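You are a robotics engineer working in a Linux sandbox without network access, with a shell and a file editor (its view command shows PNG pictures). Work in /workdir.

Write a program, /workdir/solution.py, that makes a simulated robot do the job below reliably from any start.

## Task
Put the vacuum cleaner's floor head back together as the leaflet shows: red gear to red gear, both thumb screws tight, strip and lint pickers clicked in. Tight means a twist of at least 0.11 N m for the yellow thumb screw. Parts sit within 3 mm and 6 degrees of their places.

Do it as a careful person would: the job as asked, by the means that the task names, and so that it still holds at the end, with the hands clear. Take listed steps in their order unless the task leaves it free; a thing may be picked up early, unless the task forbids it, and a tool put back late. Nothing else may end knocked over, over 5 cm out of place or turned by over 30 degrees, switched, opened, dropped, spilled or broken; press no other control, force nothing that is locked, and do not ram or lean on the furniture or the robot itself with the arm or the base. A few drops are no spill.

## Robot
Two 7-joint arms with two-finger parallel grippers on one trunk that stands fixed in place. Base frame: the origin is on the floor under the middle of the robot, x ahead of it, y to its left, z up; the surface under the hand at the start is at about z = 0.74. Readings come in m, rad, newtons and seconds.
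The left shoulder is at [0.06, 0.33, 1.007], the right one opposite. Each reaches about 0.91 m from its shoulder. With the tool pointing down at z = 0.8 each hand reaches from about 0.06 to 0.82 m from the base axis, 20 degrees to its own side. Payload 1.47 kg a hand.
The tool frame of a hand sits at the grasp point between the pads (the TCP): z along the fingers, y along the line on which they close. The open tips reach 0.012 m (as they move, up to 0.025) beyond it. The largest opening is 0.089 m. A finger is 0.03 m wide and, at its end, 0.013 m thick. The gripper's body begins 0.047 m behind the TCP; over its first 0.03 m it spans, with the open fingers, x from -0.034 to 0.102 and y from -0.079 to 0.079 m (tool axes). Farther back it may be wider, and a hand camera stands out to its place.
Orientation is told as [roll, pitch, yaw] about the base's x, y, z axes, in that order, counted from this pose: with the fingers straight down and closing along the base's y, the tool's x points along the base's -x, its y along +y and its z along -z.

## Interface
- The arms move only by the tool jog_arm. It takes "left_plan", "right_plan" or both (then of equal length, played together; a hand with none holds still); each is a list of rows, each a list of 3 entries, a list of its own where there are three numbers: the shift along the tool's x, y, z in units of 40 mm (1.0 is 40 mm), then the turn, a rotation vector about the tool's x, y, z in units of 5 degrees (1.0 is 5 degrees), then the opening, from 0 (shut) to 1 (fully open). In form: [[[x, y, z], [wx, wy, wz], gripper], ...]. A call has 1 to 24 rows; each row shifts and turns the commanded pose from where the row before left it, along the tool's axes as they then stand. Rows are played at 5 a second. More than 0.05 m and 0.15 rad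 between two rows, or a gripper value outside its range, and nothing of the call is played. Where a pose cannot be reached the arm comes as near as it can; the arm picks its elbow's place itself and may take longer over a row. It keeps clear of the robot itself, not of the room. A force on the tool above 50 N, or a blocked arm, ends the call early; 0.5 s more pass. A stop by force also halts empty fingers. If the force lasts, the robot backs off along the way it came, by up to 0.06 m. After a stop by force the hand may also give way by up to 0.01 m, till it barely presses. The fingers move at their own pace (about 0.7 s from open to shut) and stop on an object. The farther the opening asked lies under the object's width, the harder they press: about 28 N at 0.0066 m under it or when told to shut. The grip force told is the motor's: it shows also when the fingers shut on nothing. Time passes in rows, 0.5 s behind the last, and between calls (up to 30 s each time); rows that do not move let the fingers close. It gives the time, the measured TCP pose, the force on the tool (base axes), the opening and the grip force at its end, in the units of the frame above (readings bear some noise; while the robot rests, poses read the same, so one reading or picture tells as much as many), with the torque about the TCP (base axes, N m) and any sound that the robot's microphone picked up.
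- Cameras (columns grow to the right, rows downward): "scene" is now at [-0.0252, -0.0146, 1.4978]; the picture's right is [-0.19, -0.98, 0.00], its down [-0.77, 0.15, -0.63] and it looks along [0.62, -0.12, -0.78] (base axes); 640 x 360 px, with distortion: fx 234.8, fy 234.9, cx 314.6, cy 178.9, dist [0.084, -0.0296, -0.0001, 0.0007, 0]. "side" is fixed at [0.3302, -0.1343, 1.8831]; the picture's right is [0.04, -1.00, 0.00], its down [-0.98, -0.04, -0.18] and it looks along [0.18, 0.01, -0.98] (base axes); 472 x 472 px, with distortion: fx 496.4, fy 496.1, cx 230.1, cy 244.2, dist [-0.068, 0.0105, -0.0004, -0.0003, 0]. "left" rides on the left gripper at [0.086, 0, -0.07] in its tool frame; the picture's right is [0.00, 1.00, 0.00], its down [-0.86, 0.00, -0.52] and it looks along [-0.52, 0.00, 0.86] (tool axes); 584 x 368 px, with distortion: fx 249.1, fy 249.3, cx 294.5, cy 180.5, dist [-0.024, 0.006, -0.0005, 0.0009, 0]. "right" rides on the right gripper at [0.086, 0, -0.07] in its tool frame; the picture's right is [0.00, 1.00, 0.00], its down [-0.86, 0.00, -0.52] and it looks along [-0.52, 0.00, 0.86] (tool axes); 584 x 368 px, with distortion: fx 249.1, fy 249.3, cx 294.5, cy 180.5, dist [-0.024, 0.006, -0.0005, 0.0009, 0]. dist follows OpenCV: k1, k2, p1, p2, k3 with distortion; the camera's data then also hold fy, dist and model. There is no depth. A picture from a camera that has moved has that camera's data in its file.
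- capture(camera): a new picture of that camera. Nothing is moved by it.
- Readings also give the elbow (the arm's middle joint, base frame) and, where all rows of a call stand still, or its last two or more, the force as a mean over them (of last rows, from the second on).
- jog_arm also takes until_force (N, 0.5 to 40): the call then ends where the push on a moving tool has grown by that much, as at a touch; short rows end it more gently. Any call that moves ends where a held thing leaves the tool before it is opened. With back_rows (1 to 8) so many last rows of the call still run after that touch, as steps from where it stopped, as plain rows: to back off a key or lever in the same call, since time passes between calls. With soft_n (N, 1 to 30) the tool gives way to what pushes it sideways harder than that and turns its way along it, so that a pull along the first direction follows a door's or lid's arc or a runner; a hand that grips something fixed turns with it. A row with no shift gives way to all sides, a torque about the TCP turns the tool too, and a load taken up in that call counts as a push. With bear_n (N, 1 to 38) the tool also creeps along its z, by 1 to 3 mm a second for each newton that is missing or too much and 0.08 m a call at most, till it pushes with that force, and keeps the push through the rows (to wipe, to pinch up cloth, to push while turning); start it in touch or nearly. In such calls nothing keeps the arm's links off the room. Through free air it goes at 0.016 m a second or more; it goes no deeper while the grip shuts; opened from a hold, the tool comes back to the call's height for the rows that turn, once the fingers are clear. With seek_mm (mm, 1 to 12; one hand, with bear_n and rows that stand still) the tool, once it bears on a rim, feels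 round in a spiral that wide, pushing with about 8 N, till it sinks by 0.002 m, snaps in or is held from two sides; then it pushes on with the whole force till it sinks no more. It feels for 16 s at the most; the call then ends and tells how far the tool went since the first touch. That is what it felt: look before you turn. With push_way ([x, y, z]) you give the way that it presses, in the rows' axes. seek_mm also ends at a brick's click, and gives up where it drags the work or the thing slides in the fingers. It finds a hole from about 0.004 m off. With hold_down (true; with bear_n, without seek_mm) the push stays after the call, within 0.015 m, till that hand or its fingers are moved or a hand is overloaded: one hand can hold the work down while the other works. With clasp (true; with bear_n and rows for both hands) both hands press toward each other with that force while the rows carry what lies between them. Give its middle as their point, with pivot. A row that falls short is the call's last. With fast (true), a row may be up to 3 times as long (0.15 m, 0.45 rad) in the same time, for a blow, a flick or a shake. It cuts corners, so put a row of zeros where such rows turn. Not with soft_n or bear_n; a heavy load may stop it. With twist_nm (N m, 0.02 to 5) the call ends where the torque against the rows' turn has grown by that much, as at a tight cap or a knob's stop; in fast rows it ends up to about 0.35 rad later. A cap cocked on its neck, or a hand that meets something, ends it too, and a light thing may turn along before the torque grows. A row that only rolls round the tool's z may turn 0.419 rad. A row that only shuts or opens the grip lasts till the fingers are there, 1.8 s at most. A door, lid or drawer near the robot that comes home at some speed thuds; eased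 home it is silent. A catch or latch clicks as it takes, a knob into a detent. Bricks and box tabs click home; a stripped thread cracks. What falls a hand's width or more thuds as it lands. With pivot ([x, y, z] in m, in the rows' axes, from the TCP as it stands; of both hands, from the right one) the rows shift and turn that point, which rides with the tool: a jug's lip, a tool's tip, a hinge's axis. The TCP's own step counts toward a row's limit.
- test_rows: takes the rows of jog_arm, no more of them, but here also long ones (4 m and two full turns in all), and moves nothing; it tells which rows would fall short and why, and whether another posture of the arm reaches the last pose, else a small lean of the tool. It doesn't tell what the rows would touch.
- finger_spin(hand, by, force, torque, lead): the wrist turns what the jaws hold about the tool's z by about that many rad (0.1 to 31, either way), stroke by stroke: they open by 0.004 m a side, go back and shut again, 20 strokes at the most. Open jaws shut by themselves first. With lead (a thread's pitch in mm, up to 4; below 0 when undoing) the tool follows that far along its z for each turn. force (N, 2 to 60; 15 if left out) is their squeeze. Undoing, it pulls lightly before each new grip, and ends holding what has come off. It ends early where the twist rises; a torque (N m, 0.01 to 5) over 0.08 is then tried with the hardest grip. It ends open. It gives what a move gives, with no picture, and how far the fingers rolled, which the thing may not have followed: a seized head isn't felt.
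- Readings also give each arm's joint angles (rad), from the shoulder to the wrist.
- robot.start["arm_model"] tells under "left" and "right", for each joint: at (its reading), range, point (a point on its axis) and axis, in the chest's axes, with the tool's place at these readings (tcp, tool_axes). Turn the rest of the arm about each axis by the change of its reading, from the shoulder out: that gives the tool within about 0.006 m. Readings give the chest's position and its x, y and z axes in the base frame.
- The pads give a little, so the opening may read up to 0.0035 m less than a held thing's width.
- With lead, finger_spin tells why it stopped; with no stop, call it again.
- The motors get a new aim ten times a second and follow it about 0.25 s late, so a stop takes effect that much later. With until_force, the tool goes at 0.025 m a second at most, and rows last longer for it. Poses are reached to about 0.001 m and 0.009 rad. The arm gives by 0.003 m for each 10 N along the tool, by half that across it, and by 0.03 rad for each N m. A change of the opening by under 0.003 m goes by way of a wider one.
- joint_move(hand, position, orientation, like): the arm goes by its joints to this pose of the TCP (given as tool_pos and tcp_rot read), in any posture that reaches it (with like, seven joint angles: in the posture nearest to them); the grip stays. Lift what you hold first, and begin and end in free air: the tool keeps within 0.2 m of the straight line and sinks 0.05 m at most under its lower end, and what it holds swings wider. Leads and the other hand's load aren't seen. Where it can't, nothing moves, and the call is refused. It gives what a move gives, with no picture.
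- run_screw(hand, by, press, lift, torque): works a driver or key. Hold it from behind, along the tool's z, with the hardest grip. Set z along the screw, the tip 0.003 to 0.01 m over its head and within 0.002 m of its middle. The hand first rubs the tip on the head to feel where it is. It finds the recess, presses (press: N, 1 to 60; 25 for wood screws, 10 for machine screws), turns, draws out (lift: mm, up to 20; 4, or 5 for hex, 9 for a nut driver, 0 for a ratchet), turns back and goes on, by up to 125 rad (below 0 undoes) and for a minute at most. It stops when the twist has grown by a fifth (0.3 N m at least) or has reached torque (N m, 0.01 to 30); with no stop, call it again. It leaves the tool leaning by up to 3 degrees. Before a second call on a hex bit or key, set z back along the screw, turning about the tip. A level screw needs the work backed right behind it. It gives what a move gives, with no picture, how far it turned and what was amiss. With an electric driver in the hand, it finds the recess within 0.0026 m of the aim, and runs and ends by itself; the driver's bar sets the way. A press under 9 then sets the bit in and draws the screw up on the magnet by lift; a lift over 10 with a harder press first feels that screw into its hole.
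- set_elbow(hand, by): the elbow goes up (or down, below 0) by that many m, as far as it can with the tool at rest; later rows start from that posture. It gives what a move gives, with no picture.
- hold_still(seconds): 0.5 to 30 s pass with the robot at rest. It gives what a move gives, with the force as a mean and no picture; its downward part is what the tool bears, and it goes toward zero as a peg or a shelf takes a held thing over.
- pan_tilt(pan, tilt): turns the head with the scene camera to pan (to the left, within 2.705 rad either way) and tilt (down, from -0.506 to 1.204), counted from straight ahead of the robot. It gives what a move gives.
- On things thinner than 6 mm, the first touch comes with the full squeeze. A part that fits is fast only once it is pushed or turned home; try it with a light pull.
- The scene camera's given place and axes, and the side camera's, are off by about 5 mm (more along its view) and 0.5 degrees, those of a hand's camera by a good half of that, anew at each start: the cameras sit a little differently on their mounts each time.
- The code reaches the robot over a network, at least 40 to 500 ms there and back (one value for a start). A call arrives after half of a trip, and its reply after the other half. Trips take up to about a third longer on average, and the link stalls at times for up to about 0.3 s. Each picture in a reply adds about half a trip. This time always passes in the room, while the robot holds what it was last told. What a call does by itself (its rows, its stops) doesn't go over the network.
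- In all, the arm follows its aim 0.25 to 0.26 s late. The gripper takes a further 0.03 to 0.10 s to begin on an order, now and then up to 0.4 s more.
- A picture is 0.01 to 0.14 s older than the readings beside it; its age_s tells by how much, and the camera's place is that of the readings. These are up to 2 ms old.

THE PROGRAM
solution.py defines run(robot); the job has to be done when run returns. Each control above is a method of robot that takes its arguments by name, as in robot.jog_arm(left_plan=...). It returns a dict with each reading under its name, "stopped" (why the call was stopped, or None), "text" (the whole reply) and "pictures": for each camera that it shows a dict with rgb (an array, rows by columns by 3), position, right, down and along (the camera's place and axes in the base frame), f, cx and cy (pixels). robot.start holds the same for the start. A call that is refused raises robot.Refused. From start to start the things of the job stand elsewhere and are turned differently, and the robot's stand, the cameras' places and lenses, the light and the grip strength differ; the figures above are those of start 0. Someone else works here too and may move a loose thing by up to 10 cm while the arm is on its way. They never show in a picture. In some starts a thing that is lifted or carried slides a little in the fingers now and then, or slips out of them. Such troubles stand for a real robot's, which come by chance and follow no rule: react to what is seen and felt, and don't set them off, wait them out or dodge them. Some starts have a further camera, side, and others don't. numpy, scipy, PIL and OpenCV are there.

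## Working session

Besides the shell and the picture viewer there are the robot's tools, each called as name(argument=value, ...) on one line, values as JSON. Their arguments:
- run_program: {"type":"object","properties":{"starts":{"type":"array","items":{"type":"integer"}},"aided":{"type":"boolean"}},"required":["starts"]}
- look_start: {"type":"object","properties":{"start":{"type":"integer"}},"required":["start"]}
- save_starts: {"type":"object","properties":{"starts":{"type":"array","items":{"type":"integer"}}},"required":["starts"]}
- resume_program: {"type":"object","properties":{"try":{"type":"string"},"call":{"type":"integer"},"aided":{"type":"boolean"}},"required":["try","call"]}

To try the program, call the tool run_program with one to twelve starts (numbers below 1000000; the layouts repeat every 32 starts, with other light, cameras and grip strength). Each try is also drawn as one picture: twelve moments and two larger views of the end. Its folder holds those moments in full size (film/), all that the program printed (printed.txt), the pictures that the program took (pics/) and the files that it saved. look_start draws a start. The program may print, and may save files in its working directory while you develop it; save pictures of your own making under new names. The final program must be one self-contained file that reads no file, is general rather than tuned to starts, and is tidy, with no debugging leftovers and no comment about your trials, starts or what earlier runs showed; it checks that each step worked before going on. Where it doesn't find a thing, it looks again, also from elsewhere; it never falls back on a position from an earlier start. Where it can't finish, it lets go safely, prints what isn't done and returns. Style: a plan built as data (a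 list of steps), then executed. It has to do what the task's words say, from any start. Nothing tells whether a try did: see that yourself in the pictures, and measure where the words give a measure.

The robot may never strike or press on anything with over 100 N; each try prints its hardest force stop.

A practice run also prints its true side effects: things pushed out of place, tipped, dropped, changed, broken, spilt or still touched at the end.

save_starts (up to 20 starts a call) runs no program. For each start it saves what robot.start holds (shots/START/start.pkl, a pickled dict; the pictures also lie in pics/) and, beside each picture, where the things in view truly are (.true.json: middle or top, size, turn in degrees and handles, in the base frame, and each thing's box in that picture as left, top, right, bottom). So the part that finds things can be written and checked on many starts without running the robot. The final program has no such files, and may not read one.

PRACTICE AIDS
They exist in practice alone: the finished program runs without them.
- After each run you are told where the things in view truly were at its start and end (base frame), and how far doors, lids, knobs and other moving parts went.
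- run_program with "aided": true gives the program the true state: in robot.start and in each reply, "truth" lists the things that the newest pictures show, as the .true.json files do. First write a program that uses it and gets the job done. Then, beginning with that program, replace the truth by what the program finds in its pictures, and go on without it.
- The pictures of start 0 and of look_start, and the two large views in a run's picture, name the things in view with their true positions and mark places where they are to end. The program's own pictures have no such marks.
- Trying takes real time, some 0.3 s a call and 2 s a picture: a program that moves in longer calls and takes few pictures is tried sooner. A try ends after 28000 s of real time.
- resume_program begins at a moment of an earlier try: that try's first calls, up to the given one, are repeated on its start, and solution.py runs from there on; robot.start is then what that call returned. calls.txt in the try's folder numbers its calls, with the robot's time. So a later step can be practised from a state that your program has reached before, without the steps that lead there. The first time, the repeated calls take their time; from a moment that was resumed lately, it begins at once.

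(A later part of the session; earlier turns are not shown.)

View /workdir/view/sc0.png

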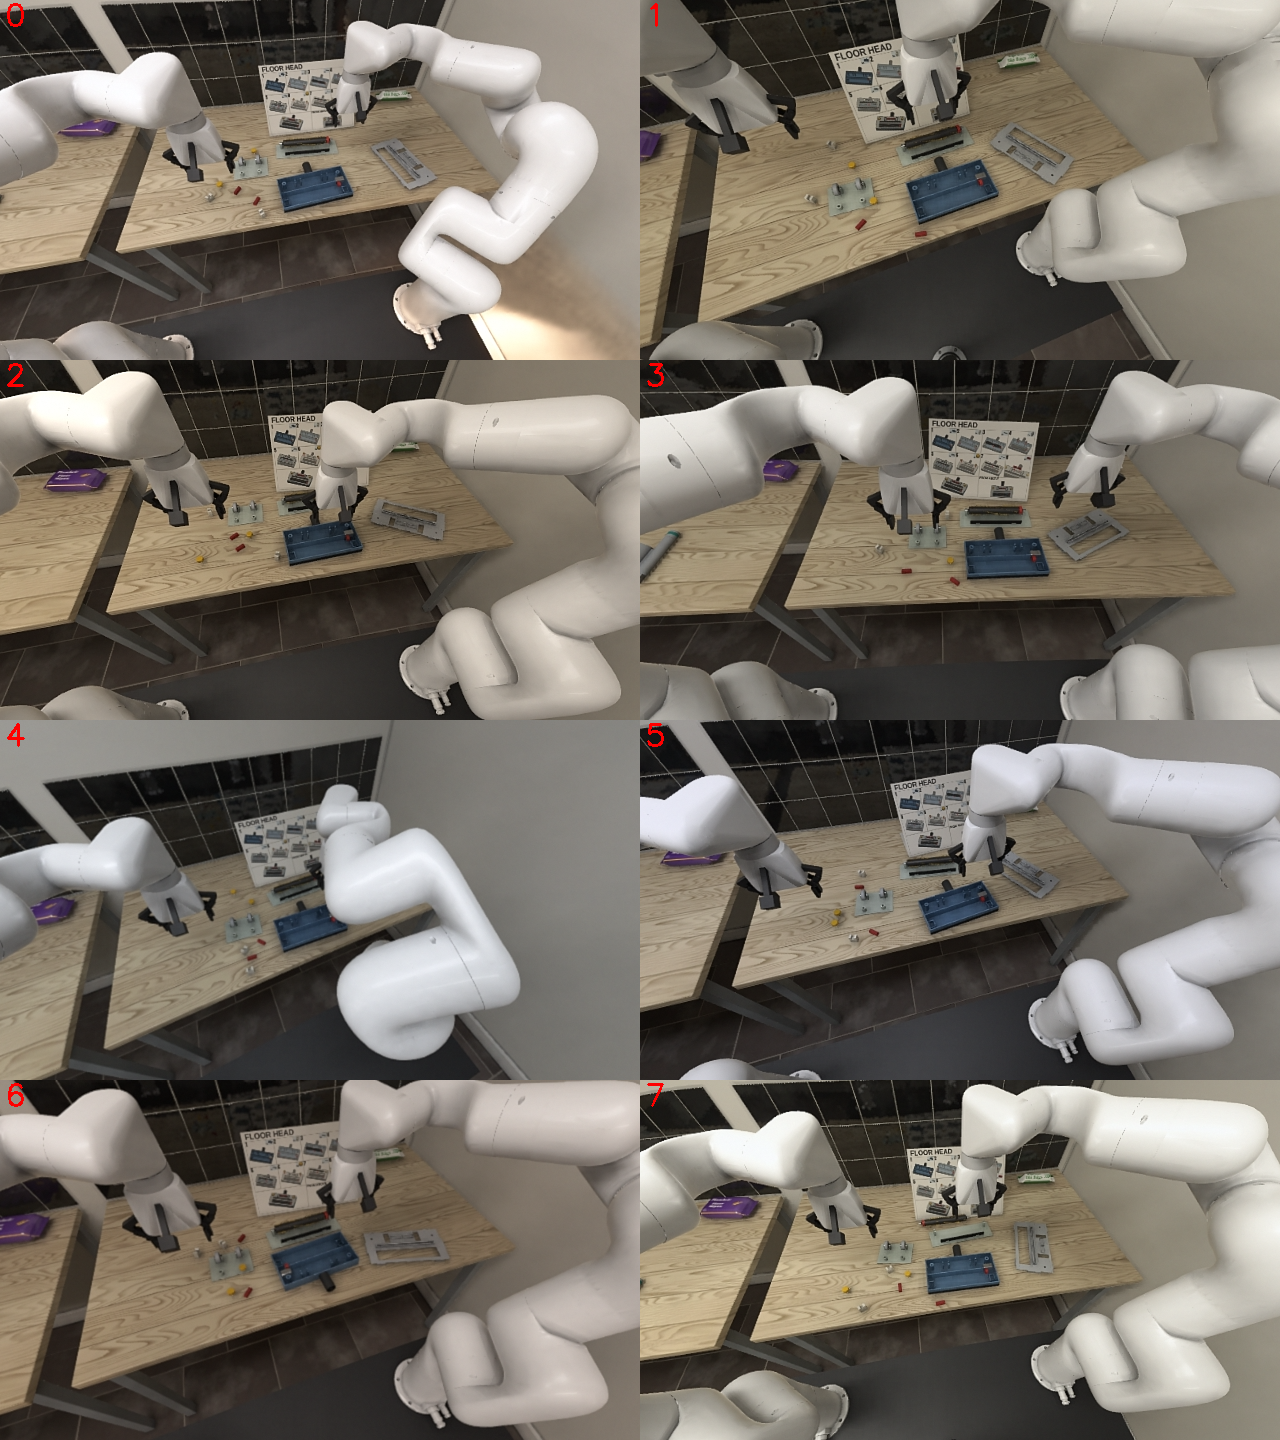

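```bash
cd /workdir; cat > tools/lay.py <<'E'
import json,glob,sys,pickle
def things(s):
    th={}
    for f in glob.glob(f'shots/{s}/pics/*.true.json'):
        for t in json.load(open(f))['things']:
            th[(t['name'],tuple(t['centre']))]=t
    return [th[k] for k in sorted(th)]
if __name__=='__main__':
  ab={'brush roller':'R','grey wheel':'W','leaflet':'L','red lint picker':'P','roller stand':'St','rubber strip':'Sr','sole plate':'So','vacuum head housing':'H','wheel holder':'Wh','white bearing block':'B','yellow thumb screw':'Y'}
  for s in range(32):
    out=[]
    for t in things(s):
        a=ab.get(t['name'],t['name'])
        if a in('W','Sr'): 
            if a=='W' and t['tilt']==11: continue
            if a=='Sr' and t['tilt']==0 and t['centre'][2]==0.754: continue
        c=t['centre']
        e=''
        if t['tilt'] not in (0,) and not(a=='R' and t['tilt']==7): e=f"!t{t['tilt']}"
        if a in 'PBY' and t['foot_top_z'][0]>0.741: e+=f"!z{t['foot_top_z'][0]}"
        out.append(f"{a}({c[0]*1000:.0f},{c[1]*1000:.0f}"+(f",{t['yaw']:.0f}" if a not in 'Y' else '')+f"){e}")
    print(s,'side' if glob.glob(f'shots/{s}/pics/*side.png') else 'NOSIDE',' '.join(out))
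E
python3 tools/lay.py
```

```text
0 side R(771,-135,-93) L(961,-184,-90) P(501,102,-30) P(565,174,-32) St(749,-134,-93) So(590,-524,-166) H(542,-121,-85) Wh(677,119,-90) B(437,83,114) B(543,271,-138) Y(599,238) Y(765,102)
1 side R(557,-169,-88) L(729,-137,-88) P(226,-25,79) P(318,138,-54) St(535,-170,-88) So(390,-488,29) H(359,-160,-89) Wh(427,151,-92) B(453,266,-36) B(652,181,143) Y(374,84)!z0.745 Y(536,128)
2 side R(770,-147,-89) P(564,150,122) P(623,171,124) St(749,-147,-89) So(584,-519,58) H(556,-150,-87) Wh(735,127,-91) B(493,19,-109) B(762,265,-81) Y(529,284) Y(611,112)
3 side R(712,-197,-92) P(409,-25,48) P(454,137,-88) St(691,-197,-92) So(598,-532,-63) H(516,-200,-89) Wh(605,70,-90) B(545,238,-27) B(707,-7,-95) Y(483,-12) Y(779,109)
4 side R(717,-277,-89) P(439,7,-93) P(489,-43,37) St(696,-278,-89) So(551,-582,-29) H(500,-246,-93) Wh(589,5,-96) B(387,24,178) B(474,23,35) Y(704,-60) Y(799,0)
5 side R(761,-131,-96) P(475,135,50) P(706,178,78) So(615,-497,-150) H(533,-177,-82) Wh(613,125,-95) B(463,199,164) B(771,163,-25) Y(541,261) Y(586,254)
6 side R(696,-215,-87) P(470,35,-40) P(712,15,-44) St(674,-216,-87) So(476,-534,-105) H(490,-209,95) Wh(605,70,-90) B(682,172,-113) B(695,83,-53) Y(482,84) Y(560,33)!t4!z0.746
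7 side R(731,-90,91)!t169 P(320,-19,94) P(409,124,-177) St(645,-154,-85) So(524,-445,163) H(459,-116,-91) Wh(580,139,-98) B(344,252,27) B(492,160,25) Y(426,317) Y(457,91)
8 side R(782,-127,-91) L(923,-242,-91) P(455,53,-131) P(650,23,164) St(760,-127,-91) So(610,-464,-48) H(553,-149,-90) Wh(632,154,-108) B(475,214,-19) B(810,55,-128) Y(506,24) Y(742,138)
9 side R(658,-169,-85) P(348,-18,102) P(587,70,93) St(636,-170,-85) So(507,-556,52) H(456,-237,-89) Wh(506,37,-86) B(545,141,71) B(646,211,117) Y(392,6) Y(644,107)
10 side R(725,-292,-87) P(666,185,140) P(716,143,-96) So(601,-529,-1) H(489,-247,-93) Wh(496,54,-96) B(378,46,-157) B(538,226,20) Y(469,-60) Y(644,53)
11 side R(770,-182,-85) P(510,-2,153) P(552,42,23) So(647,-525,121) H(549,-191,-94) Wh(679,65,-88) B(699,194,120) B(795,45,152) Y(537,131) Y(810,119)
12 side R(655,-33,-83) P(371,223,100) P(392,385,86) St(634,-35,-83) So(502,-411,109) H(435,-50,87) Wh(473,272,-85) B(313,204,56) B(642,235,-78) Y(438,146) Y(697,307)
13 side R(755,-179,-92) P(499,29,-24) P(776,76,-9) So(576,-524,-16) H(540,-195,-98) Wh(618,72,-111) B(679,205,50) B(829,-43,175) Y(457,150) Y(519,193)
14 side R(764,-89,-90) P(456,138,168) P(672,242,-122) St(742,-89,-90) So(571,-480,75) H(571,-115,-90) Wh(566,132,-66) B(434,2,170) B(510,301,-74) Y(507,251) Y(745,101)
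15 side R(671,-174,-85) L(827,-128,-88) P(395,190,118) P(479,131,-60) St(649,-176,-85) So(521,-536,-55) H(462,-179,-89) Wh(575,76,-87) B(323,-181,-161) B(360,40,-67) Y(420,5) Y(670,43)
16 side R(584,-312,-177) P(444,84,-72) P(523,170,60) St(688,-150,-89) So(605,-528,-12) H(490,-122,-79) Wh(605,120,-90) B(505,96,-73) B(637,285,-123) Y(464,277) Y(711,48)
17 side R(723,-68,-89) P(432,101,164) P(482,264,-6) St(701,-68,-89) So(617,-454,-25) H(488,-108,-98) Wh(629,175,-87) B(426,238,79) B(559,321,-113) Y(478,110) Y(720,223)
18 side R(811,-92,-95) P(616,46,-13) P(802,200,-129) So(703,-413,-1) H(597,-153,-83) B(583,115,-148) B(669,34,178) Y(503,200) Y(588,165)
19 side R(668,-258,-94) L(839,-221,-91) P(396,-42,-110) P(421,147,82) St(647,-256,-94) So(510,-580,29) H(455,-247,-90) Wh(501,18,-81) B(345,14,-50) B(611,61,95) Y(318,-195) Y(627,-57)
20 side R(720,-167,-89) P(669,238,-93) P(736,147,-71) St(698,-167,-89) So(623,-446,-175) H(522,-125,88) Wh(615,106,-93) B(455,176,-71) B(727,86,140) Y(461,121) Y(524,205)
21 side R(761,-121,-92) P(464,33,-100) P(601,250,-86) So(670,-470,83) H(555,-150,-90) Wh(694,111,-94) B(495,107,58) B(577,46,-126) Y(663,249) Y(809,165)
22 side R(775,-187,-92) P(422,88,-10) P(564,86,52) St(753,-187,-92) So(595,-511,102) H(519,-136,119) Wh(655,120,-90) B(633,266,-32) B(841,39,-151) Y(551,146) Y(735,103)
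23 side R(704,-70,-100) P(494,262,-107) P(743,137,-142) St(682,-66,-100) So(608,-468,82) H(476,-88,-91) Wh(612,173,-97) B(431,221,117) B(636,304,-116) Y(490,160) Y(709,196)
24 side R(700,-56,-88) P(401,298,154) P(701,205,4) St(679,-57,-88) So(518,-383,-25) H(489,-52,-93) Wh(597,273,-88) B(386,178,-136) B(432,123,-98) Y(497,126) Y(625,129)
25 side R(762,-41,-93) P(482,113,-159) P(559,119,-5) St(740,-40,-93) So(626,-425,-46) H(562,-68,-91) Wh(651,229,-101) B(480,189,-103) B(507,328,176) Y(414,196) Y(764,207)
26 side R(772,-95,-89) P(440,75,-98) P(766,221,-80) St(751,-96,-89) So(628,-450,55) H(555,-100,-90) Wh(623,153,-95) B(495,157,160) B(497,95,135) Y(716,301) Y(751,98)
27 side R(840,-30,89)!t139 P(438,116,-42) P(457,265,-58) St(742,-75,-85) So(577,-413,-118) H(560,-71,-89) Wh(655,170,-90) B(525,248,-39) B(749,153,1) Y(467,164) Y(523,180)
28 side R(764,-189,-86) P(493,116,-58) P(591,249,57) So(546,-473,89) H(543,-168,-88) Wh(678,86,-94) B(476,276,132) B(557,108,-124) Y(728,218) Y(771,97)
29 side R(757,-150,-90) P(502,122,96) P(533,48,-138) St(735,-150,-90) So(639,-488,-105) H(569,-153,-89) Wh(644,126,-90) B(586,249,89) B(637,302,-17) Y(461,39) Y(747,182)
30 side R(671,-185,-89) P(420,29,84) P(450,195,52) St(649,-186,-89) So(523,-539,78) H(460,-203,-88) Wh(542,66,-59) B(335,68,-25) B(415,90,-101) Y(328,-151) Y(373,146)
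31 side R(723,-96,-86) P(439,237,-45) P(499,291,-125) St(702,-98,-86) So(566,-428,-10) H(492,-115,-96) Wh(628,176,-92) B(407,103,135) B(532,166,96) Y(484,341) Y(534,106)
```

```bash
cd /workdir; mkdir -p exp; cat > exp/lib.py <<'E'
import numpy as np, cv2, pickle, json
from scipy.spatial.transform import Rotation as Rot
R0=np.diag([-1.,1.,-1.])
def rpy2R(r): return Rot.from_euler('xyz',r).as_matrix()@R0
def R2rpy(R): return Rot.from_matrix(R@R0).as_euler('xyz')
def Rd(yaw=0,pitch=0,roll=0): return rpy2R(np.radians([roll,pitch,yaw]))
class Bot:
    def __init__(s,robot):
        s.r=robot; s.last=robot.start; s.g={h:min(1.,robot.start[h+'_grip_width']/0.089) for h in('left','right')}
        s.n=0; s.truth=robot.start.get('truth')
    def up(s,r):
        if 'left_tool_pos' in r: s.last=r
        if r.get('truth'): s.truth=r['truth']
        return r
    def pose(s,h): return np.array(s.last[h+'_tool_pos'],float),rpy2R(s.last[h+'_tcp_rot'])
    def rows(s,p0,Ra,p1,Rb,g,step=0.04,astep=0.14,n=None):
        rv=Rot.from_matrix(Ra.T@Rb).as_rotvec()
        n=n or max(1,int(np.ceil(max(np.linalg.norm(p1-p0)/step,np.linalg.norm(rv)/astep))))
        out=[];R=Ra
        for i in range(n):
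            out.append([list(map(float,R.T@(p1-p0)/n/0.04)),list(map(float,np.degrees(rv)/n/5)),float(g)])
            R=R@Rot.from_rotvec(rv/n).as_matrix()
        return out
    def jog(s,h,rows,**k):
        for i in range(0,len(rows),24):
            r=s.up(s.r.jog_arm(**{h+'_plan':rows[i:i+24]},**k))
            if r['stopped']: print('  stopped:',r['stopped']); break
        s.g[h]=rows[-1][2]
        return r
    def go(s,h,p,R=None,g=None,step=0.04,fix=True,**k):
        p0,Ra=s.pose(h); R=Ra if R is None else R; g=s.g[h] if g is None else g; p=np.array(p,float)
        r=s.jog(h,s.rows(p0,Ra,p,R,g,step),**k)
        if fix and not r['stopped']:
            p0,Ra=s.pose(h)
            if np.linalg.norm(p0-p)>0.0004 or Rot.from_matrix(Ra.T@R).magnitude()>0.004:
                if np.linalg.norm(p0-p)<0.01: r=s.jog(h,s.rows(p0,Ra,p,R,g,step))
        p0,Ra=s.pose(h)
        if np.linalg.norm(p0-p)>0.002: print('  short',h,np.round(p,4),np.round(p0,4))
        return r
    def rel(s,h,d,g=None,step=0.04,**k):
        p0,Ra=s.pose(h); g=s.g[h] if g is None else g
        return s.jog(h,s.rows(p0,Ra,p0+np.array(d,float),Ra,g,step),**k)
    def grip(s,h,w,n=1):
        return s.jog(h,[[[0,0,0],[0,0,0],float(np.clip(w/0.089,0,1))]]*n)
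    def snap(s,cam,name=None):
        r=s.r.capture(camera=cam); s.up(r)
        p=r['pictures'][cam]
        if name:
            cv2.imwrite(name+'.png',p['rgb'][:,:,::-1])
            d=dict(p); d['read']={k:v for k,v in s.last.items() if k not in('pictures','arm_model')}; d['truth']=r.get('truth')
            pickle.dump(d,open(name+'.pkl','wb'))
        return p
    def campose(s,target,dist,yaw=0,tilt=31.2):
        """tool pose that puts the camera at dist from target; tilt = camera axis from vertical, deg"""
        R=Rd(yaw,-(tilt-31.2))
        a=R@np.array([-0.518,0,0.855]); c=np.array(target)-a*dist
        return c-R@np.array([0.086,0,-0.07]),R
    def st(s,h,tag=''):
        r=s.last
        print(tag,'t',r['t'],np.round(r[h+'_tool_pos'],4),np.round(np.degrees(r[h+'_tcp_rot']),1),'F',r[h+'_force'],'T',r[h+'_wrist_torque'],'w',r[h+'_grip_width'],r[h+'_finger_force'],r['stopped'], r.get('sound') or '')
E
cat > exp/e1.py <<'E'
def run(robot):
    b=Bot(robot)
    # leaflet
    L=np.array([0.70,-0.137,0.873])
    p,R=b.campose(L,0.33,0,60); print(p)
    r=b.go('right',p,R); print(r['text']); print(list(r.keys()), list(r['pictures'].keys()))
    b.snap('right','L_all')
    k=0
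    for z,x in((0.94,0.725),(0.87,0.69),(0.80,0.655)):
        for y in (-0.03,-0.137,-0.245):
            p,R=b.campose([x,y,z],0.19,0,55)
            b.go('right',p,R,fix=False); b.st('right'); b.snap('right',f'L_{k}'); k+=1
E
cat exp/lib.py exp/e1.py > solution.py
```

```text
(no output)
```

run_program(starts=[1], aided=true)

```text
start 1: the program ran to its end; ended at 26 s after 21 calls; force stops 0; side effects: none; picture: runs/004_start1/film.png
truly, at the start (base frame, m): vacuum head housing middle [0.359, -0.16, 0.757], turned -89.0 degrees; brush roller middle [0.557, -0.169, 0.77], turned -88.0 degrees; sole plate middle [0.39, -0.488, 0.749], turned 29.0 degrees; white bearing block middle [0.652, 0.181, 0.755], turned 143.0 degrees; grey wheel middle [0.452, 0.185, 0.768], turned -92.0 degrees; white bearing block middle [0.453, 0.266, 0.755], turned -36.0 degrees; grey wheel middle [0.449, 0.115, 0.768], turned -92.0 degrees; rubber strip middle [0.505, -0.172, 0.754], turned -88.0 degrees; yellow thumb screw middle [0.536, 0.128, 0.752], turned 58.0 degrees; red lint picker middle [0.318, 0.138, 0.747], turned -54.0 degrees; yellow thumb screw middle [0.374, 0.084, 0.757], turned -154.0 degrees; red lint picker middle [0.226, -0.025, 0.747], turned 79.0 degrees; wheel holder middle [0.427, 0.151, 0.755], turned -92.0 degrees; roller stand middle [0.535, -0.17, 0.756], turned -88.0 degrees; leaflet middle [0.729, -0.137, 0.873], turned -88.0 degrees
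truly, at the end (base frame, m): vacuum head housing middle [0.359, -0.16, 0.757], turned -89.0 degrees; brush roller middle [0.557, -0.169, 0.77], turned -88.0 degrees; sole plate middle [0.39, -0.488, 0.749], turned 29.0 degrees; white bearing block middle [0.652, 0.181, 0.755], turned 143.0 degrees; grey wheel middle [0.452, 0.185, 0.768], turned -92.0 degrees; white bearing block middle [0.453, 0.266, 0.755], turned -36.0 degrees; grey wheel middle [0.449, 0.115, 0.768], turned -92.0 degrees; rubber strip middle [0.505, -0.172, 0.754], turned -88.0 degrees; yellow thumb screw middle [0.536, 0.128, 0.752], turned 58.0 degrees; red lint picker middle [0.318, 0.138, 0.747], turned -54.0 degrees; yellow thumb screw middle [0.374, 0.084, 0.757], turned -154.0 degrees; red lint picker middle [0.226, -0.025, 0.747], turned 79.0 degrees; leaflet middle [0.729, -0.137, 0.873], turned -88.0 degrees; roller stand middle [0.535, -0.17, 0.756], turned -88.0 degrees; wheel holder middle [0.427, 0.151, 0.755], turned -92.0 degrees
2.086, -0.094, 1.41, -2.716]
left_elbow: [0.0223, 0.3763, 1.2975]
right_tool_pos: [0.5235, -0.1371, 1.0172]
right_tcp_rot: [-0.002, -0.508, -0.002]
right_force: [-0.6, 0.0, 0.0]
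right_wrist_torque: [-0.01, -0.02, -0.02]
right_grip_width: 0.089
right_finger_force: 0.0
right_joint angles: [0.918, -0.23, -0.436, 2.279, -0.527, 0.675, -2.32]
right_elbow: [0.0645, -0.3614, 1.3011]
right joints allow a turn about the tool's z of: [5.585, -1.047]
chest position: [-0.0001, 0.0001, 1.007]
chest axes: [[1.0, 0.0, 0.0], [0.0, 1.0, 0.0], [0.0, 0.0, 1.0]]
head pan, tilt: [-0.347, 1.04]
['stopped', 'text', 't', 'left_tool_pos', 'left_tcp_rot', 'left_force', 'left_wrist_torque', 'left_grip_width', 'left_finger_force', 'left_joint angles', 'left_elbow', 'right_tool_pos', 'right_tcp_rot', 'right_force', 'right_wrist_torque', 'right_grip_width', 'right_finger_force', 'right_joint angles', 'right_elbow', "right joints allow a turn about the tool's z of", 'chest position', 'chest axes', 'head pan, tilt', 'truth', 'pictures'] []
  short right [ 0.6763 -0.03    1.0196] [ 0.6777 -0.0313  1.0224]
 t 5.7 [ 0.6777 -0.0313  1.0224] [ -0.1 -24.    0.2] F [-0.2, -0.6, 0.1] T [-0.02, 0.03, 0.02] w 0.089 0.1 None 
  short right [ 0.6763 -0.137   1.0196] [ 0.6767 -0.1321  1.0169]
 t 8.4 [ 0.6767 -0.1321  1.0169] [  0.  -23.6   0.2] F [0.6, -0.3, 0.7] T [0.0, -0.01, 0.03] w 0.089 0.1 None 
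  short right [ 0.6763 -0.245   1.0196] [ 0.6751 -0.2482  1.0198]
 t 10.4 [ 0.6751 -0.2482  1.0198] [  0.  -23.7  -0.3] F [0.0, -0.5, 0.8] T [-0.01, 0.01, 0.02] w 0.089 0.1 None 
 t 13.6 [ 0.6404 -0.0294  0.9494] [  0.1 -23.8   0. ] F [-0.7, -0.2, -0.8] T [0.02, -0.03, 0.01] w 0.089 0.1 None 
 t 16.2 [ 0.6429 -0.1367  0.9498] [  0.1 -23.8   0. ] F [1.2, -0.5, 0.3] T [0.02, 0.01, -0.03] w 0.089 0.0 None 
  short right [ 0.6413 -0.245   0.9496] [ 0.6378 -0.2433  0.9489]
 t 18.3 [ 0.6378 -0.2433  0.9489] [  0.2 -23.8   0. ] F [0.4, 0.0, 0.2] T [0.03, 0.02, 0.05] w 0.089 0.1 None 
  short right [ 0.6063 -0.03    0.8796] [ 0.6099 -0.0332  0.878 ]
 t 21.6 [ 0.6099 -0.0332  0.878 ] [ -0.4 -23.6   0.2] F [-0.4, 0.4, -0.7] T [-0.02, 0.02, 0.0] w 0.089 0.1 None 
  short right [ 0.6063 -0.137   0.8796] [ 0.6043 -0.1373  0.8819]
 t 23.4 [ 0.6043 -0.1373  0.8819] [  0.1 -23.9   0.1] F [0.3, 0.6, -0.4] T [0.0, -0.05, 0.0] w 0.089 0.0 None 
  short right [ 0.6063 -0.245   0.8796] [ 0.6069 -0.2429  0.879 ]
 t 25.3 [ 0.6069 -0.2429  0.879 ] [  0.1 -23.9  -0.2] F [0.6, 0.7, -0.3] T [-0.01, 0.01, -0.01] w 0.089 0.1 None
```

```bash
cd /workdir; ls runs/004_start1 runs/004_start1/*/ | head -70; cat runs/004_start1/calls.txt | head -30
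```

```text
runs/004_start1:
L_0.pkl
L_0.png
L_1.pkl
L_1.png
L_2.pkl
L_2.png
L_3.pkl
L_3.png
L_4.pkl
L_4.png
L_5.pkl
L_5.png
L_6.pkl
L_6.png
L_7.pkl
L_7.png
L_8.pkl
L_8.png
L_all.pkl
L_all.png
calls.txt
film
film.png
pics
printed.txt
solution.py

runs/004_start1/film/:
00_0s.png
01_0s.png
02_6s.png
03_6s.png
04_6s.png
05_14s.png
06_14s.png
07_22s.png
08_22s.png
09_22s.png
10_26s.png
11_26s.png

runs/004_start1/pics/:
000_left.json
000_left.png
000_right.json
000_right.png
000_scene.json
000_scene.png
000_side.json
000_side.png
003_right.json
003_right.png
006_right.json
006_right.png
008_right.json
008_right.png
010_right.json
010_right.png
013_right.json
013_right.png
015_right.json
015_right.png
017_right.json
017_right.png
020_right.json
020_right.png
022_right.json
022_right.png
024_right.json
1 1.7 s jog_arm
2 2.7 s jog_arm
3 3.0 s capture
4 5.7 s jog_arm
5 6.0 s capture
6 8.4 s jog_arm
7 8.7 s capture
8 10.4 s jog_arm
9 10.7 s capture
10 13.6 s jog_arm
11 13.9 s capture
12 16.2 s jog_arm
13 16.6 s capture
14 18.3 s jog_arm
15 18.6 s capture
16 21.6 s jog_arm
17 21.9 s capture
18 23.4 s jog_arm
19 23.7 s capture
20 25.3 s jog_arm
21 25.6 s capture
```

```bash
cd /workdir; cat > tools/mont.py <<'E'
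import cv2,sys,numpy as np,os
# mont.py out cols scale [crop=x0,y0,x1,y1] files...
out,cols,sc=sys.argv[1],int(sys.argv[2]),float(sys.argv[3]); fs=sys.argv[4:]
crop=None
if fs[0].startswith('crop='): crop=list(map(int,fs[0][5:].split(','))); fs=fs[1:]
ims=[]
for f in fs:
    im=cv2.imread(f)
    if crop: im=im[crop[1]:crop[3],crop[0]:crop[2]]
    im=cv2.resize(im,None,fx=sc,fy=sc,interpolation=cv2.INTER_CUBIC if sc>1 else cv2.INTER_AREA)
    cv2.putText(im,os.path.basename(f)[:-4],(3,14),0,0.5,(0,0,255),1); ims.append(im)
h=max(i.shape[0] for i in ims); w=max(i.shape[1] for i in ims)
ims=[cv2.copyMakeBorder(i,0,h-i.shape[0],0,w-i.shape[1],0) for i in ims]
while len(ims)%cols: ims.append(ims[0]*0)
cv2.imwrite(out,np.vstack([np.hstack(ims[i:i+cols]) for i in range(0,len(ims),cols)]))
E
python3 tools/mont.py view/a.png 1 2.5 runs/004_start1/L_all.png; python3 tools/mont.py view/b.png 3 1 runs/004_start1/L_[0-8].png
```

```text
(no output)
```

View /workdir/view/a.png

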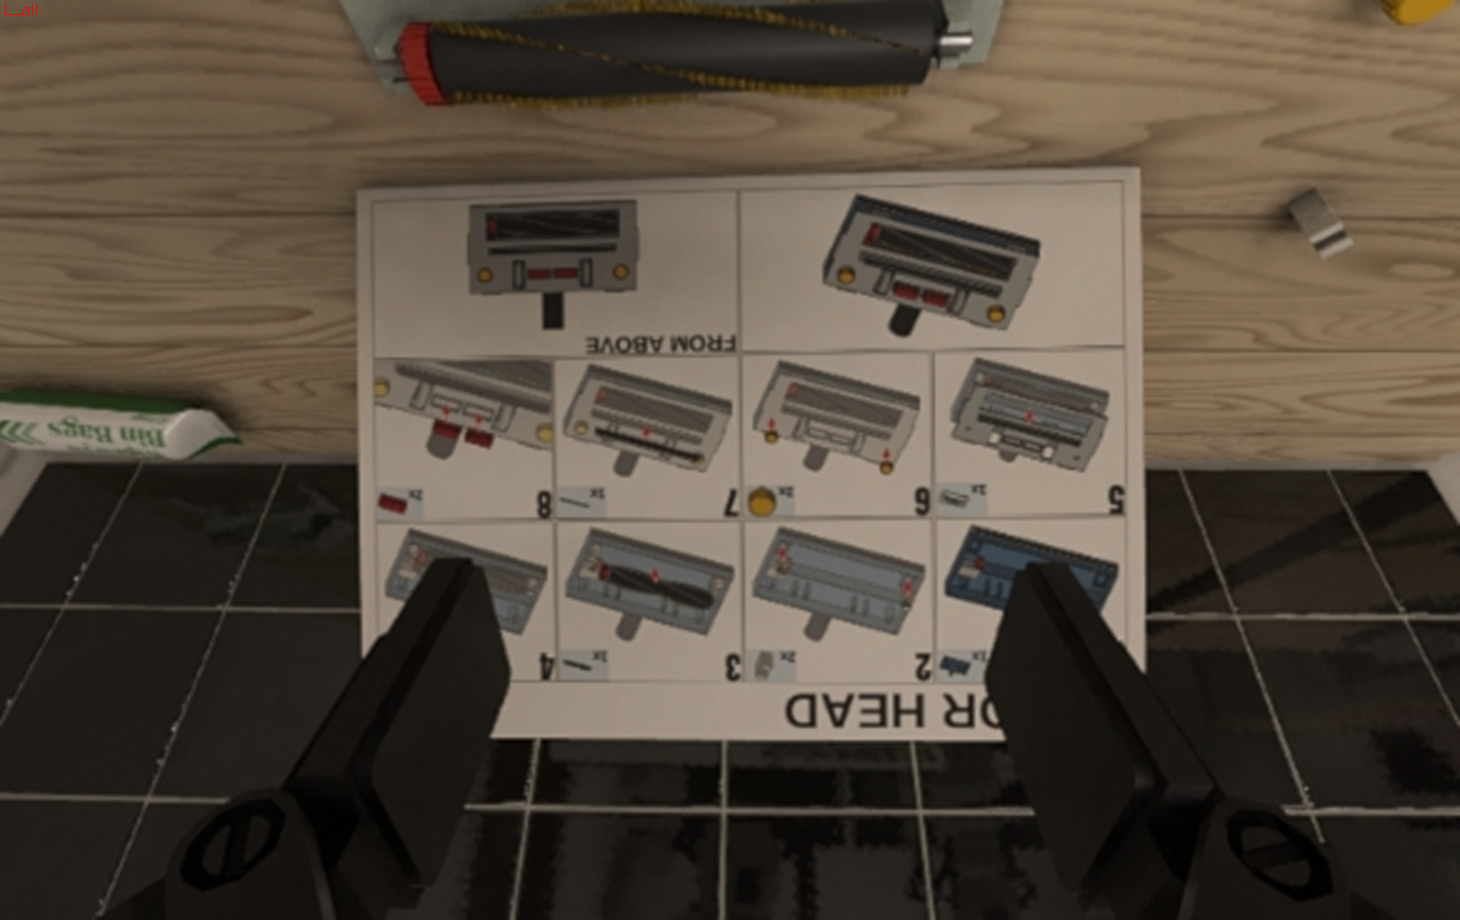

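View /workdir/view/b.png

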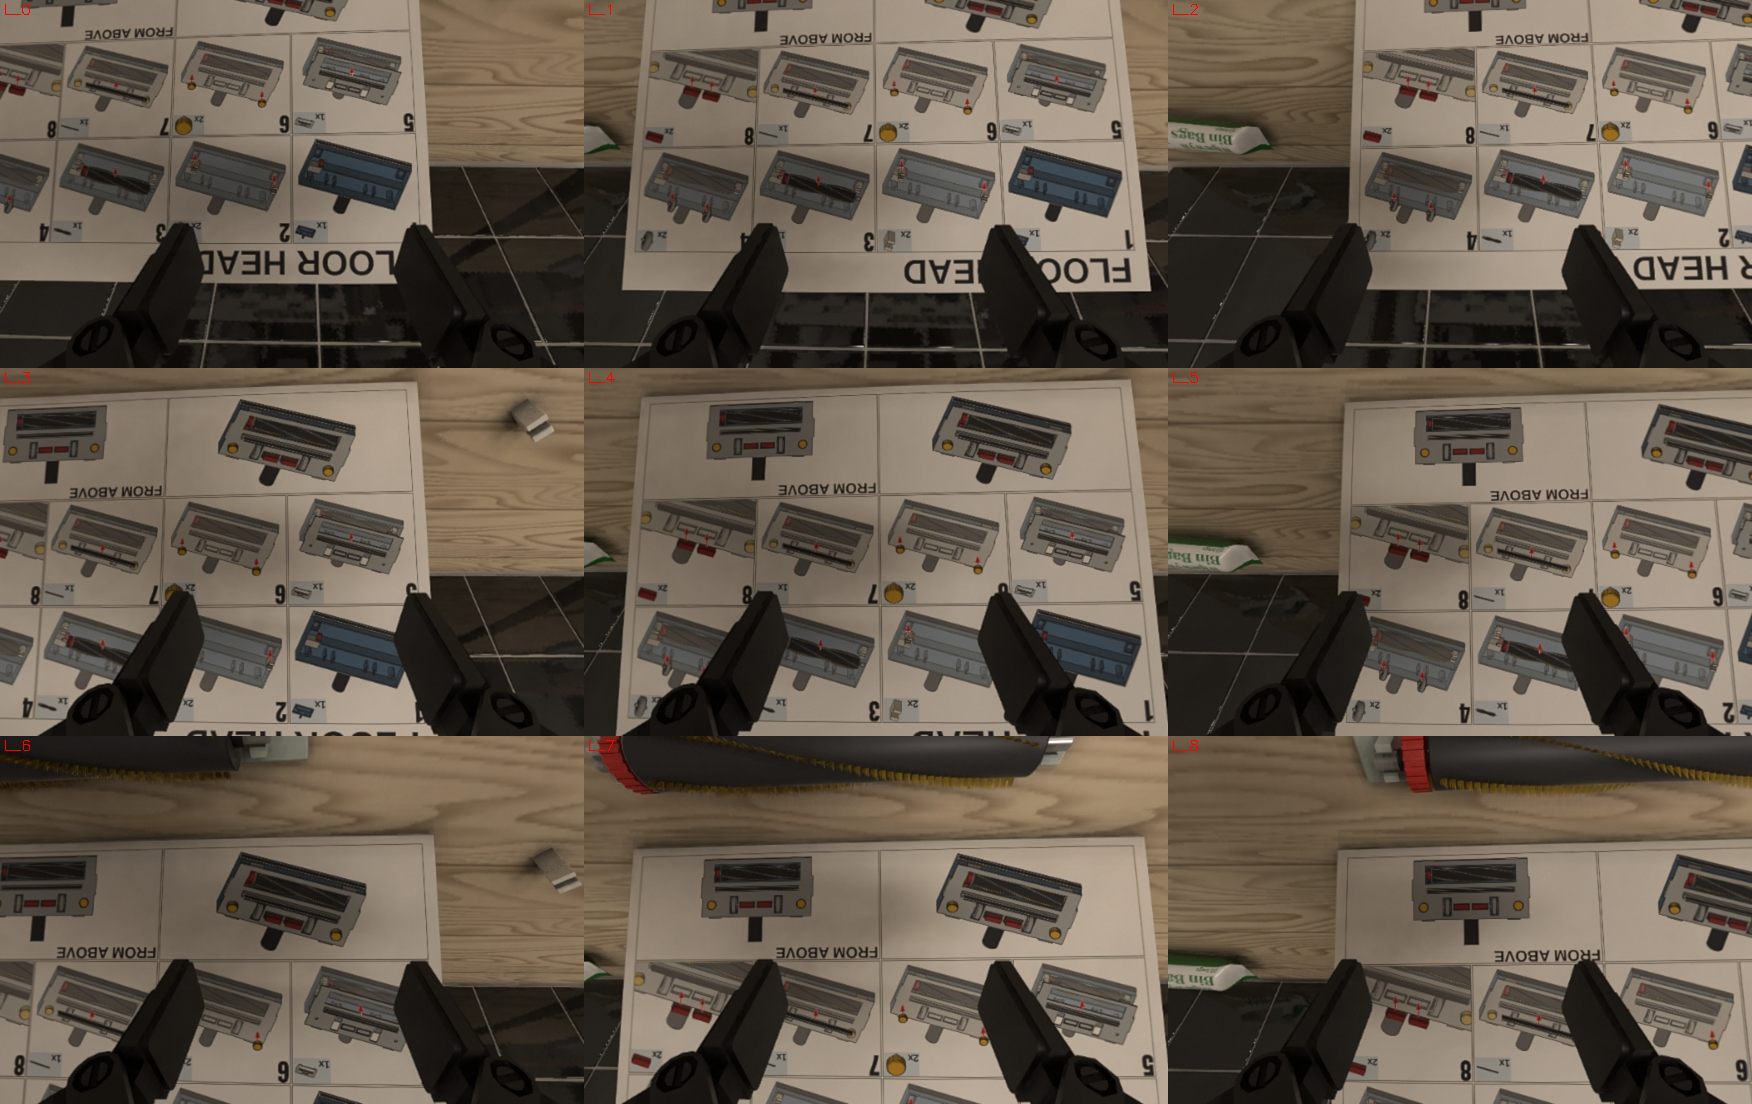

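```bash
cd /workdir; python3 - <<'E'
import cv2,numpy as np
a=cv2.imread('runs/004_start1/L_1.png')[30:260,50:560][::-1,::-1]
b=cv2.imread('runs/004_start1/L_7.png')[105:225,50:560][::-1,::-1]
im=np.vstack([a,b]).astype(float)*1.45
cv2.imwrite('view/a.png',cv2.resize(np.clip(im,0,255).astype('uint8'),None,fx=3,fy=3,interpolation=cv2.INTER_LANCZOS4))
E
```

```text
(no output)
```

View /workdir/view/a.png

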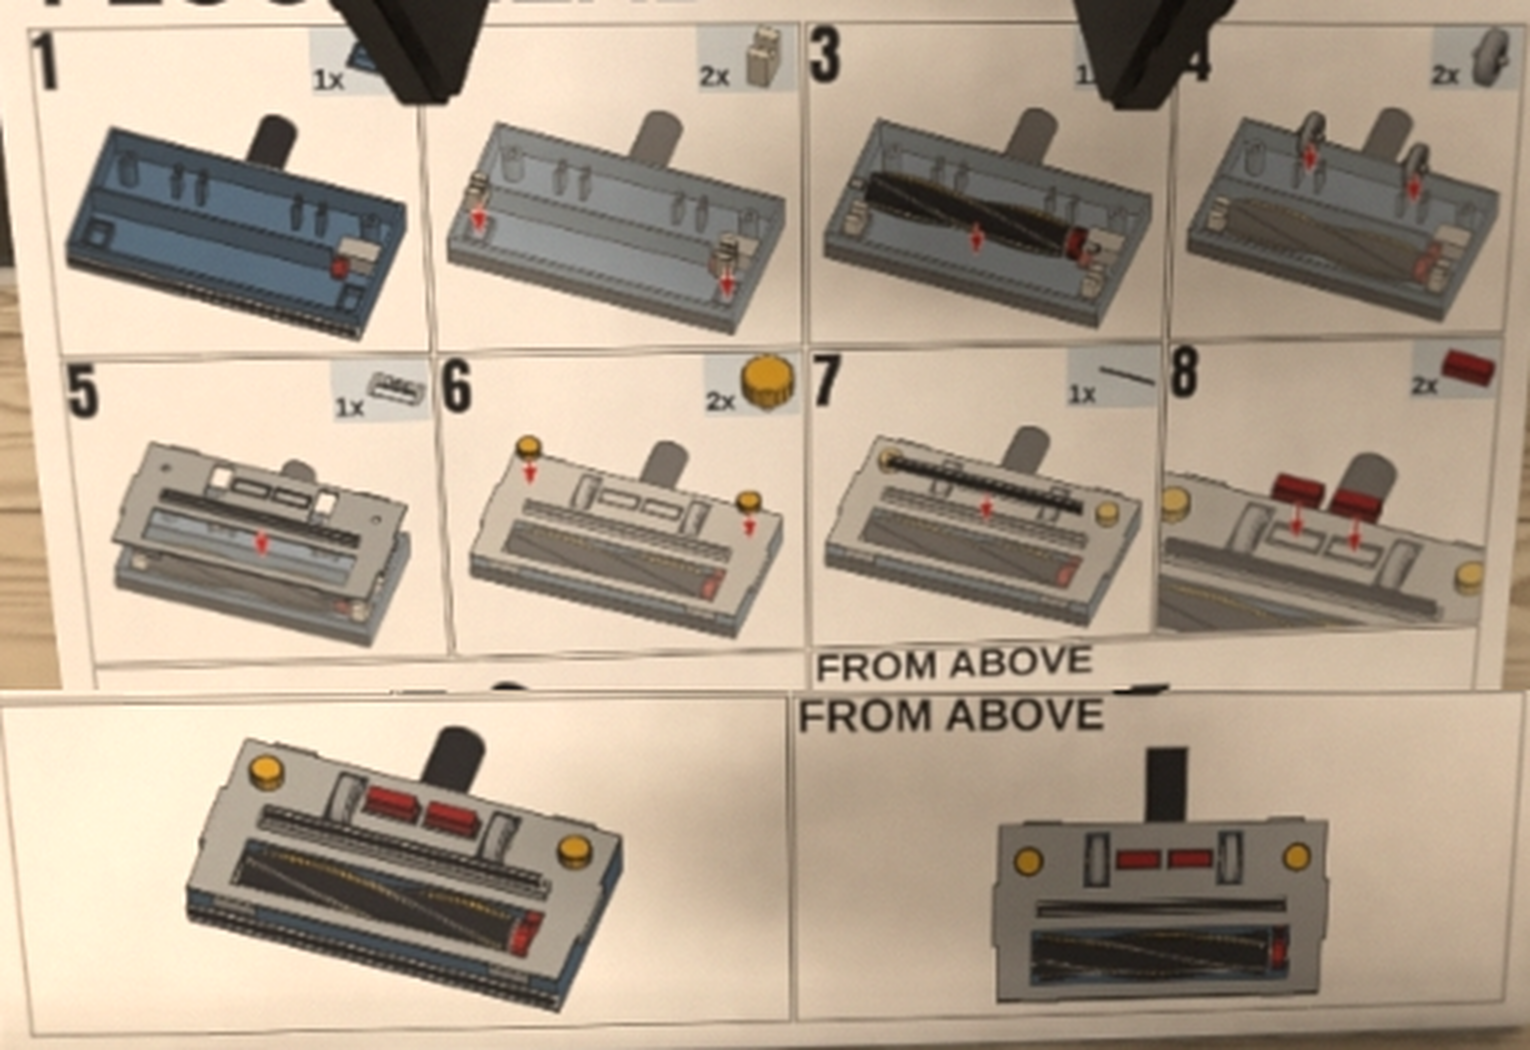

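```bash
cd /workdir; cat > exp/e2.py <<'E'
def T(b,n,k=0): return [t for t in b.t0 if t['name']==n][k]
def run(robot):
    b=Bot(robot); b.t0=b.truth
    print(b.truth[0])
    # settle test
    p0,R=b.pose('right')
    b.rel('right',[0,0.1,0]); b.st('right','moved')
    for i in range(4): b.up(robot.hold_still(seconds=0.5)); b.st('right','hold')
    b.rel('right',[0,-0.1,0]); b.st('right','moved')
    b.rel('right',[0,0.1,0]); b.st('right','moved')
    b.rel('right',[0,-0.1,0]); b.st('right','moved')
    for i in range(3): b.up(robot.hold_still(seconds=0.5)); b.st('right','hold')
    b.rel('right',[0,0.1,0],step=0.02); b.st('right','moved')
    for i in range(2): b.up(robot.hold_still(seconds=0.5)); b.st('right','hold')
    def view(h,name,tg,dist,yaw,tilt):
        p,R=b.campose(tg,dist,yaw,tilt)
        b.go(h,p,R,fix=False); b.up(robot.hold_still(seconds=0.8)); b.st(h,name); b.snap(h,name)
    H=np.array([0.53,-0.122,0.76])
    view('right','H_top',H+[0.02,0,0],0.22,5,0)
    for i,dy in enumerate((-0.09,0,0.09)):
        view('right',f'H_t{i}',H+[0.02,dy,0],0.165,5,0)
    for i,dy in enumerate((-0.09,0,0.09)):
        view('right',f'H_o{i}',H+[0.04,dy,0],0.17,5,31.2)
    view('right','H_s0',H+[0.0,-0.08,0],0.17,-60,40)
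    view('right','H_s1',H+[0.0,0.08,0],0.17,70,40)
    view('right','St_top',[0.75,-0.134,0.76],0.2,-3,15)
    view('right','St_0',[0.75,-0.22,0.76],0.17,-3,31)
    view('right','St_1',[0.75,-0.04,0.76],0.17,-3,31)
    b.rel('right',[-0.05,0,0.1])
    view('right','So_top',[0.59,-0.524,0.745],0.22,-76,0)
    view('right','So_o',[0.59,-0.524,0.745],0.2,-76,35)
    view('right','So_o2',[0.59,-0.524,0.745],0.2,0,40)
    view('left','W_top',[0.70,0.119,0.76],0.17,0,10)
    view('left','W_o',[0.70,0.119,0.76],0.16,0,45)
    view('left','W_s',[0.69,0.119,0.76],0.17,-70,50)
    b.rel('left',[0,0,0.05])
    view('left','B_top',[0.545,0.271,0.755],0.15,0,0)
    view('left','B_o',[0.543,0.271,0.755],0.14,-48,45)
    view('left','B_o2',[0.543,0.271,0.755],0.14,42,45)
    view('left','Y_o',[0.599,0.238,0.752],0.15,0,55)
    view('left','P_o',[0.565,0.174,0.747],0.145,-32,50)
    view('left','P_o2',[0.565,0.174,0.747],0.145,58,50)
E
cat exp/lib.py exp/e2.py > solution.py
```

```text
(no output)
```

run_program(starts=[0], aided=true)

```text
start 0: the program ran to its end; ended at 134 s after 88 calls; force stops 0; side effects: none; picture: runs/005_start0/film.png
truly, at the start (base frame, m): vacuum head housing middle [0.542, -0.121, 0.757], turned -85.0 degrees; brush roller middle [0.771, -0.135, 0.77], turned -93.0 degrees; sole plate middle [0.59, -0.524, 0.749], turned -166.0 degrees; white bearing block middle [0.437, 0.083, 0.755], turned 114.0 degrees; grey wheel middle [0.7, 0.154, 0.768], turned -90.0 degrees; white bearing block middle [0.543, 0.271, 0.755], turned -138.0 degrees; grey wheel middle [0.7, 0.084, 0.768], turned -90.0 degrees; rubber strip middle [0.719, -0.132, 0.754], turned -93.0 degrees; yellow thumb screw middle [0.599, 0.238, 0.752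], turned 176.0 degrees; red lint picker middle [0.501, 0.102, 0.747], turned -30.0 degrees; yellow thumb screw middle [0.765, 0.102, 0.752], turned -83.0 degrees; red lint picker middle [0.565, 0.174, 0.747], turned -32.0 degrees; roller stand middle [0.749, -0.134, 0.756], turned -93.0 degrees; wheel holder middle [0.677, 0.119, 0.755], turned -90.0 degrees; leaflet middle [0.961, -0.184, 0.873], turned -90.0 degrees
truly, at the end (base frame, m): vacuum head housing middle [0.542, -0.121, 0.757], turned -85.0 degrees; brush roller middle [0.771, -0.135, 0.77], turned -93.0 degrees; sole plate middle [0.59, -0.524, 0.749], turned -166.0 degrees; white bearing block middle [0.437, 0.083, 0.755], turned 114.0 degrees; grey wheel middle [0.7, 0.154, 0.768], turned -90.0 degrees; white bearing block middle [0.543, 0.271, 0.755], turned -138.0 degrees; grey wheel middle [0.7, 0.084, 0.768], turned -90.0 degrees; rubber strip middle [0.719, -0.132, 0.754], turned -93.0 degrees; yellow thumb screw middle [0.599, 0.238, 0.752], turned 176.0 degrees; red lint picker middle [0.501, 0.102, 0.747], turned -30.0 degrees; yellow thumb screw middle [0.765, 0.102, 0.752], turned -83.0 degrees; red lint picker middle [0.565, 0.174, 0.747], turned -32.0 degrees; wheel holder middle [0.677, 0.119, 0.755], turned -90.0 degrees; roller stand middle [0.749, -0.134, 0.756], turned -93.0 degrees
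] T [-0.02, 0.04, -0.01] w 0.089 0.1 None 
H_s1 t 61.2 [ 0.5255 -0.055   0.8336] [-0.1 -9.  69.3] F [0.0, 0.7, 0.7] T [0.0, -0.02, 0.02] w 0.089 0.1 None 
  short right [ 0.7613 -0.1346  0.8619] [ 0.6961 -0.112   0.8544]
St_top t 65.9 [ 0.6958 -0.1111  0.8543] [ 3.3  9.4 18. ] F [-0.6, -1.1, 0.2] T [0.02, -0.01, -0.04] w 0.089 0.1 None 
St_0 t 70.3 [ 0.7491 -0.2214  0.8352] [-0.1  0.4 -2.8] F [0.9, -0.7, -0.1] T [0.01, -0.02, -0.01] w 0.089 0.1 None 
  short right [ 0.7482 -0.0399  0.8354] [ 0.747  -0.1204  0.8356]
St_1 t 74.5 [ 0.747  -0.1204  0.8356] [ 0.2  0.2 -3.2] F [0.3, -0.1, -0.1] T [0.0, 0.03, 0.01] w 0.089 0.0 None 
  short right [ 0.599  -0.5602  0.8605] [ 0.5976 -0.5613  0.8596]
So_top t 81.5 [ 0.5975 -0.5615  0.86  ] [  0.   31.1 -75.9] F [-0.2, 0.5, -0.2] T [0.01, 0.01, 0.01] w 0.089 0.1 None 
  short right [ 0.5841 -0.5005  0.8446] [ 0.586  -0.4997  0.8458]
So_o t 86.1 [ 0.586  -0.4997  0.8458] [  0.   -3.7 -76. ] F [0.8, 0.7, -0.1] T [-0.01, 0.02, 0.01] w 0.089 0.2 None 
So_o2 t 91.0 [ 0.5568 -0.5238  0.8415] [ 0.  -8.9  0. ] F [0.0, 0.3, -0.6] T [-0.03, 0.0, 0.0] w 0.089 0.0 None 
  short left [0.7253 0.119  0.831 ] [0.6692 0.1293 0.8678]
W_top t 95.8 [0.6691 0.1293 0.8678] [ 0.  17.  -0.1] F [0.6, -0.4, -0.6] T [0.0, 0.0, 0.03] w 0.0888 0.0 None 
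W_o t 99.8 [0.6869 0.1184 0.8261] [ -0.2 -13.4   0.2] F [-0.8, -0.6, 0.4] T [0.03, 0.01, 0.03] w 0.0888 0.0 None 
  short left [0.681  0.1437 0.8307] [0.6812 0.1375 0.8288]
W_s t 104.2 [0.6819 0.1378 0.8285] [ -0.5 -17.1 -47.7] F [0.2, -0.3, 0.1] T [-0.02, 0.03, 0.01] w 0.0888 0.1 None 
  short left [0.5823 0.271  0.8005] [0.5855 0.2699 0.8021]
B_top t 110.3 [0.5857 0.2698 0.8022] [ 0.2 31.   0. ] F [-0.7, 0.8, 0.1] T [0.03, 0.01, 0.01] w 0.0888 0.0 None 
  short left [0.5438 0.2701 0.8065] [0.5418 0.2711 0.8062]
B_o t 115.0 [0.542  0.2714 0.8062] [ -0.2 -13.9 -47.7] F [0.6, -0.3, 0.1] T [0.01, 0.04, 0.03] w 0.0888 0.1 None 
B_o2 t 120.4 [0.5445 0.2711 0.8075] [  0.1 -13.9  41.5] F [0.1, -0.1, 0.0] T [0.0, 0.03, -0.02] w 0.0888 0.0 None 
Y_o t 124.6 [0.583  0.2381 0.8077] [ -0.1 -23.8   0.2] F [0.6, -0.2, -0.6] T [-0.01, -0.01, 0.0] w 0.0888 0.1 None 
  short left [0.559  0.1778 0.8016] [0.5573 0.1762 0.8014]
P_o t 128.6 [0.5574 0.1764 0.8011] [ -0.1 -19.  -31.9] F [0.1, -0.3, -0.5] T [-0.01, 0.01, 0.03] w 0.0888 0.1 None 
  short left [0.5612 0.168  0.8016] [0.5629 0.1691 0.8025]
P_o2 t 133.8 [0.563  0.1693 0.8025] [  0.1 -18.9  58. ] F [-0.9, -0.8, 0.5] T [-0.02, -0.02, 0.0] w 0.0888 0.1 None
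```

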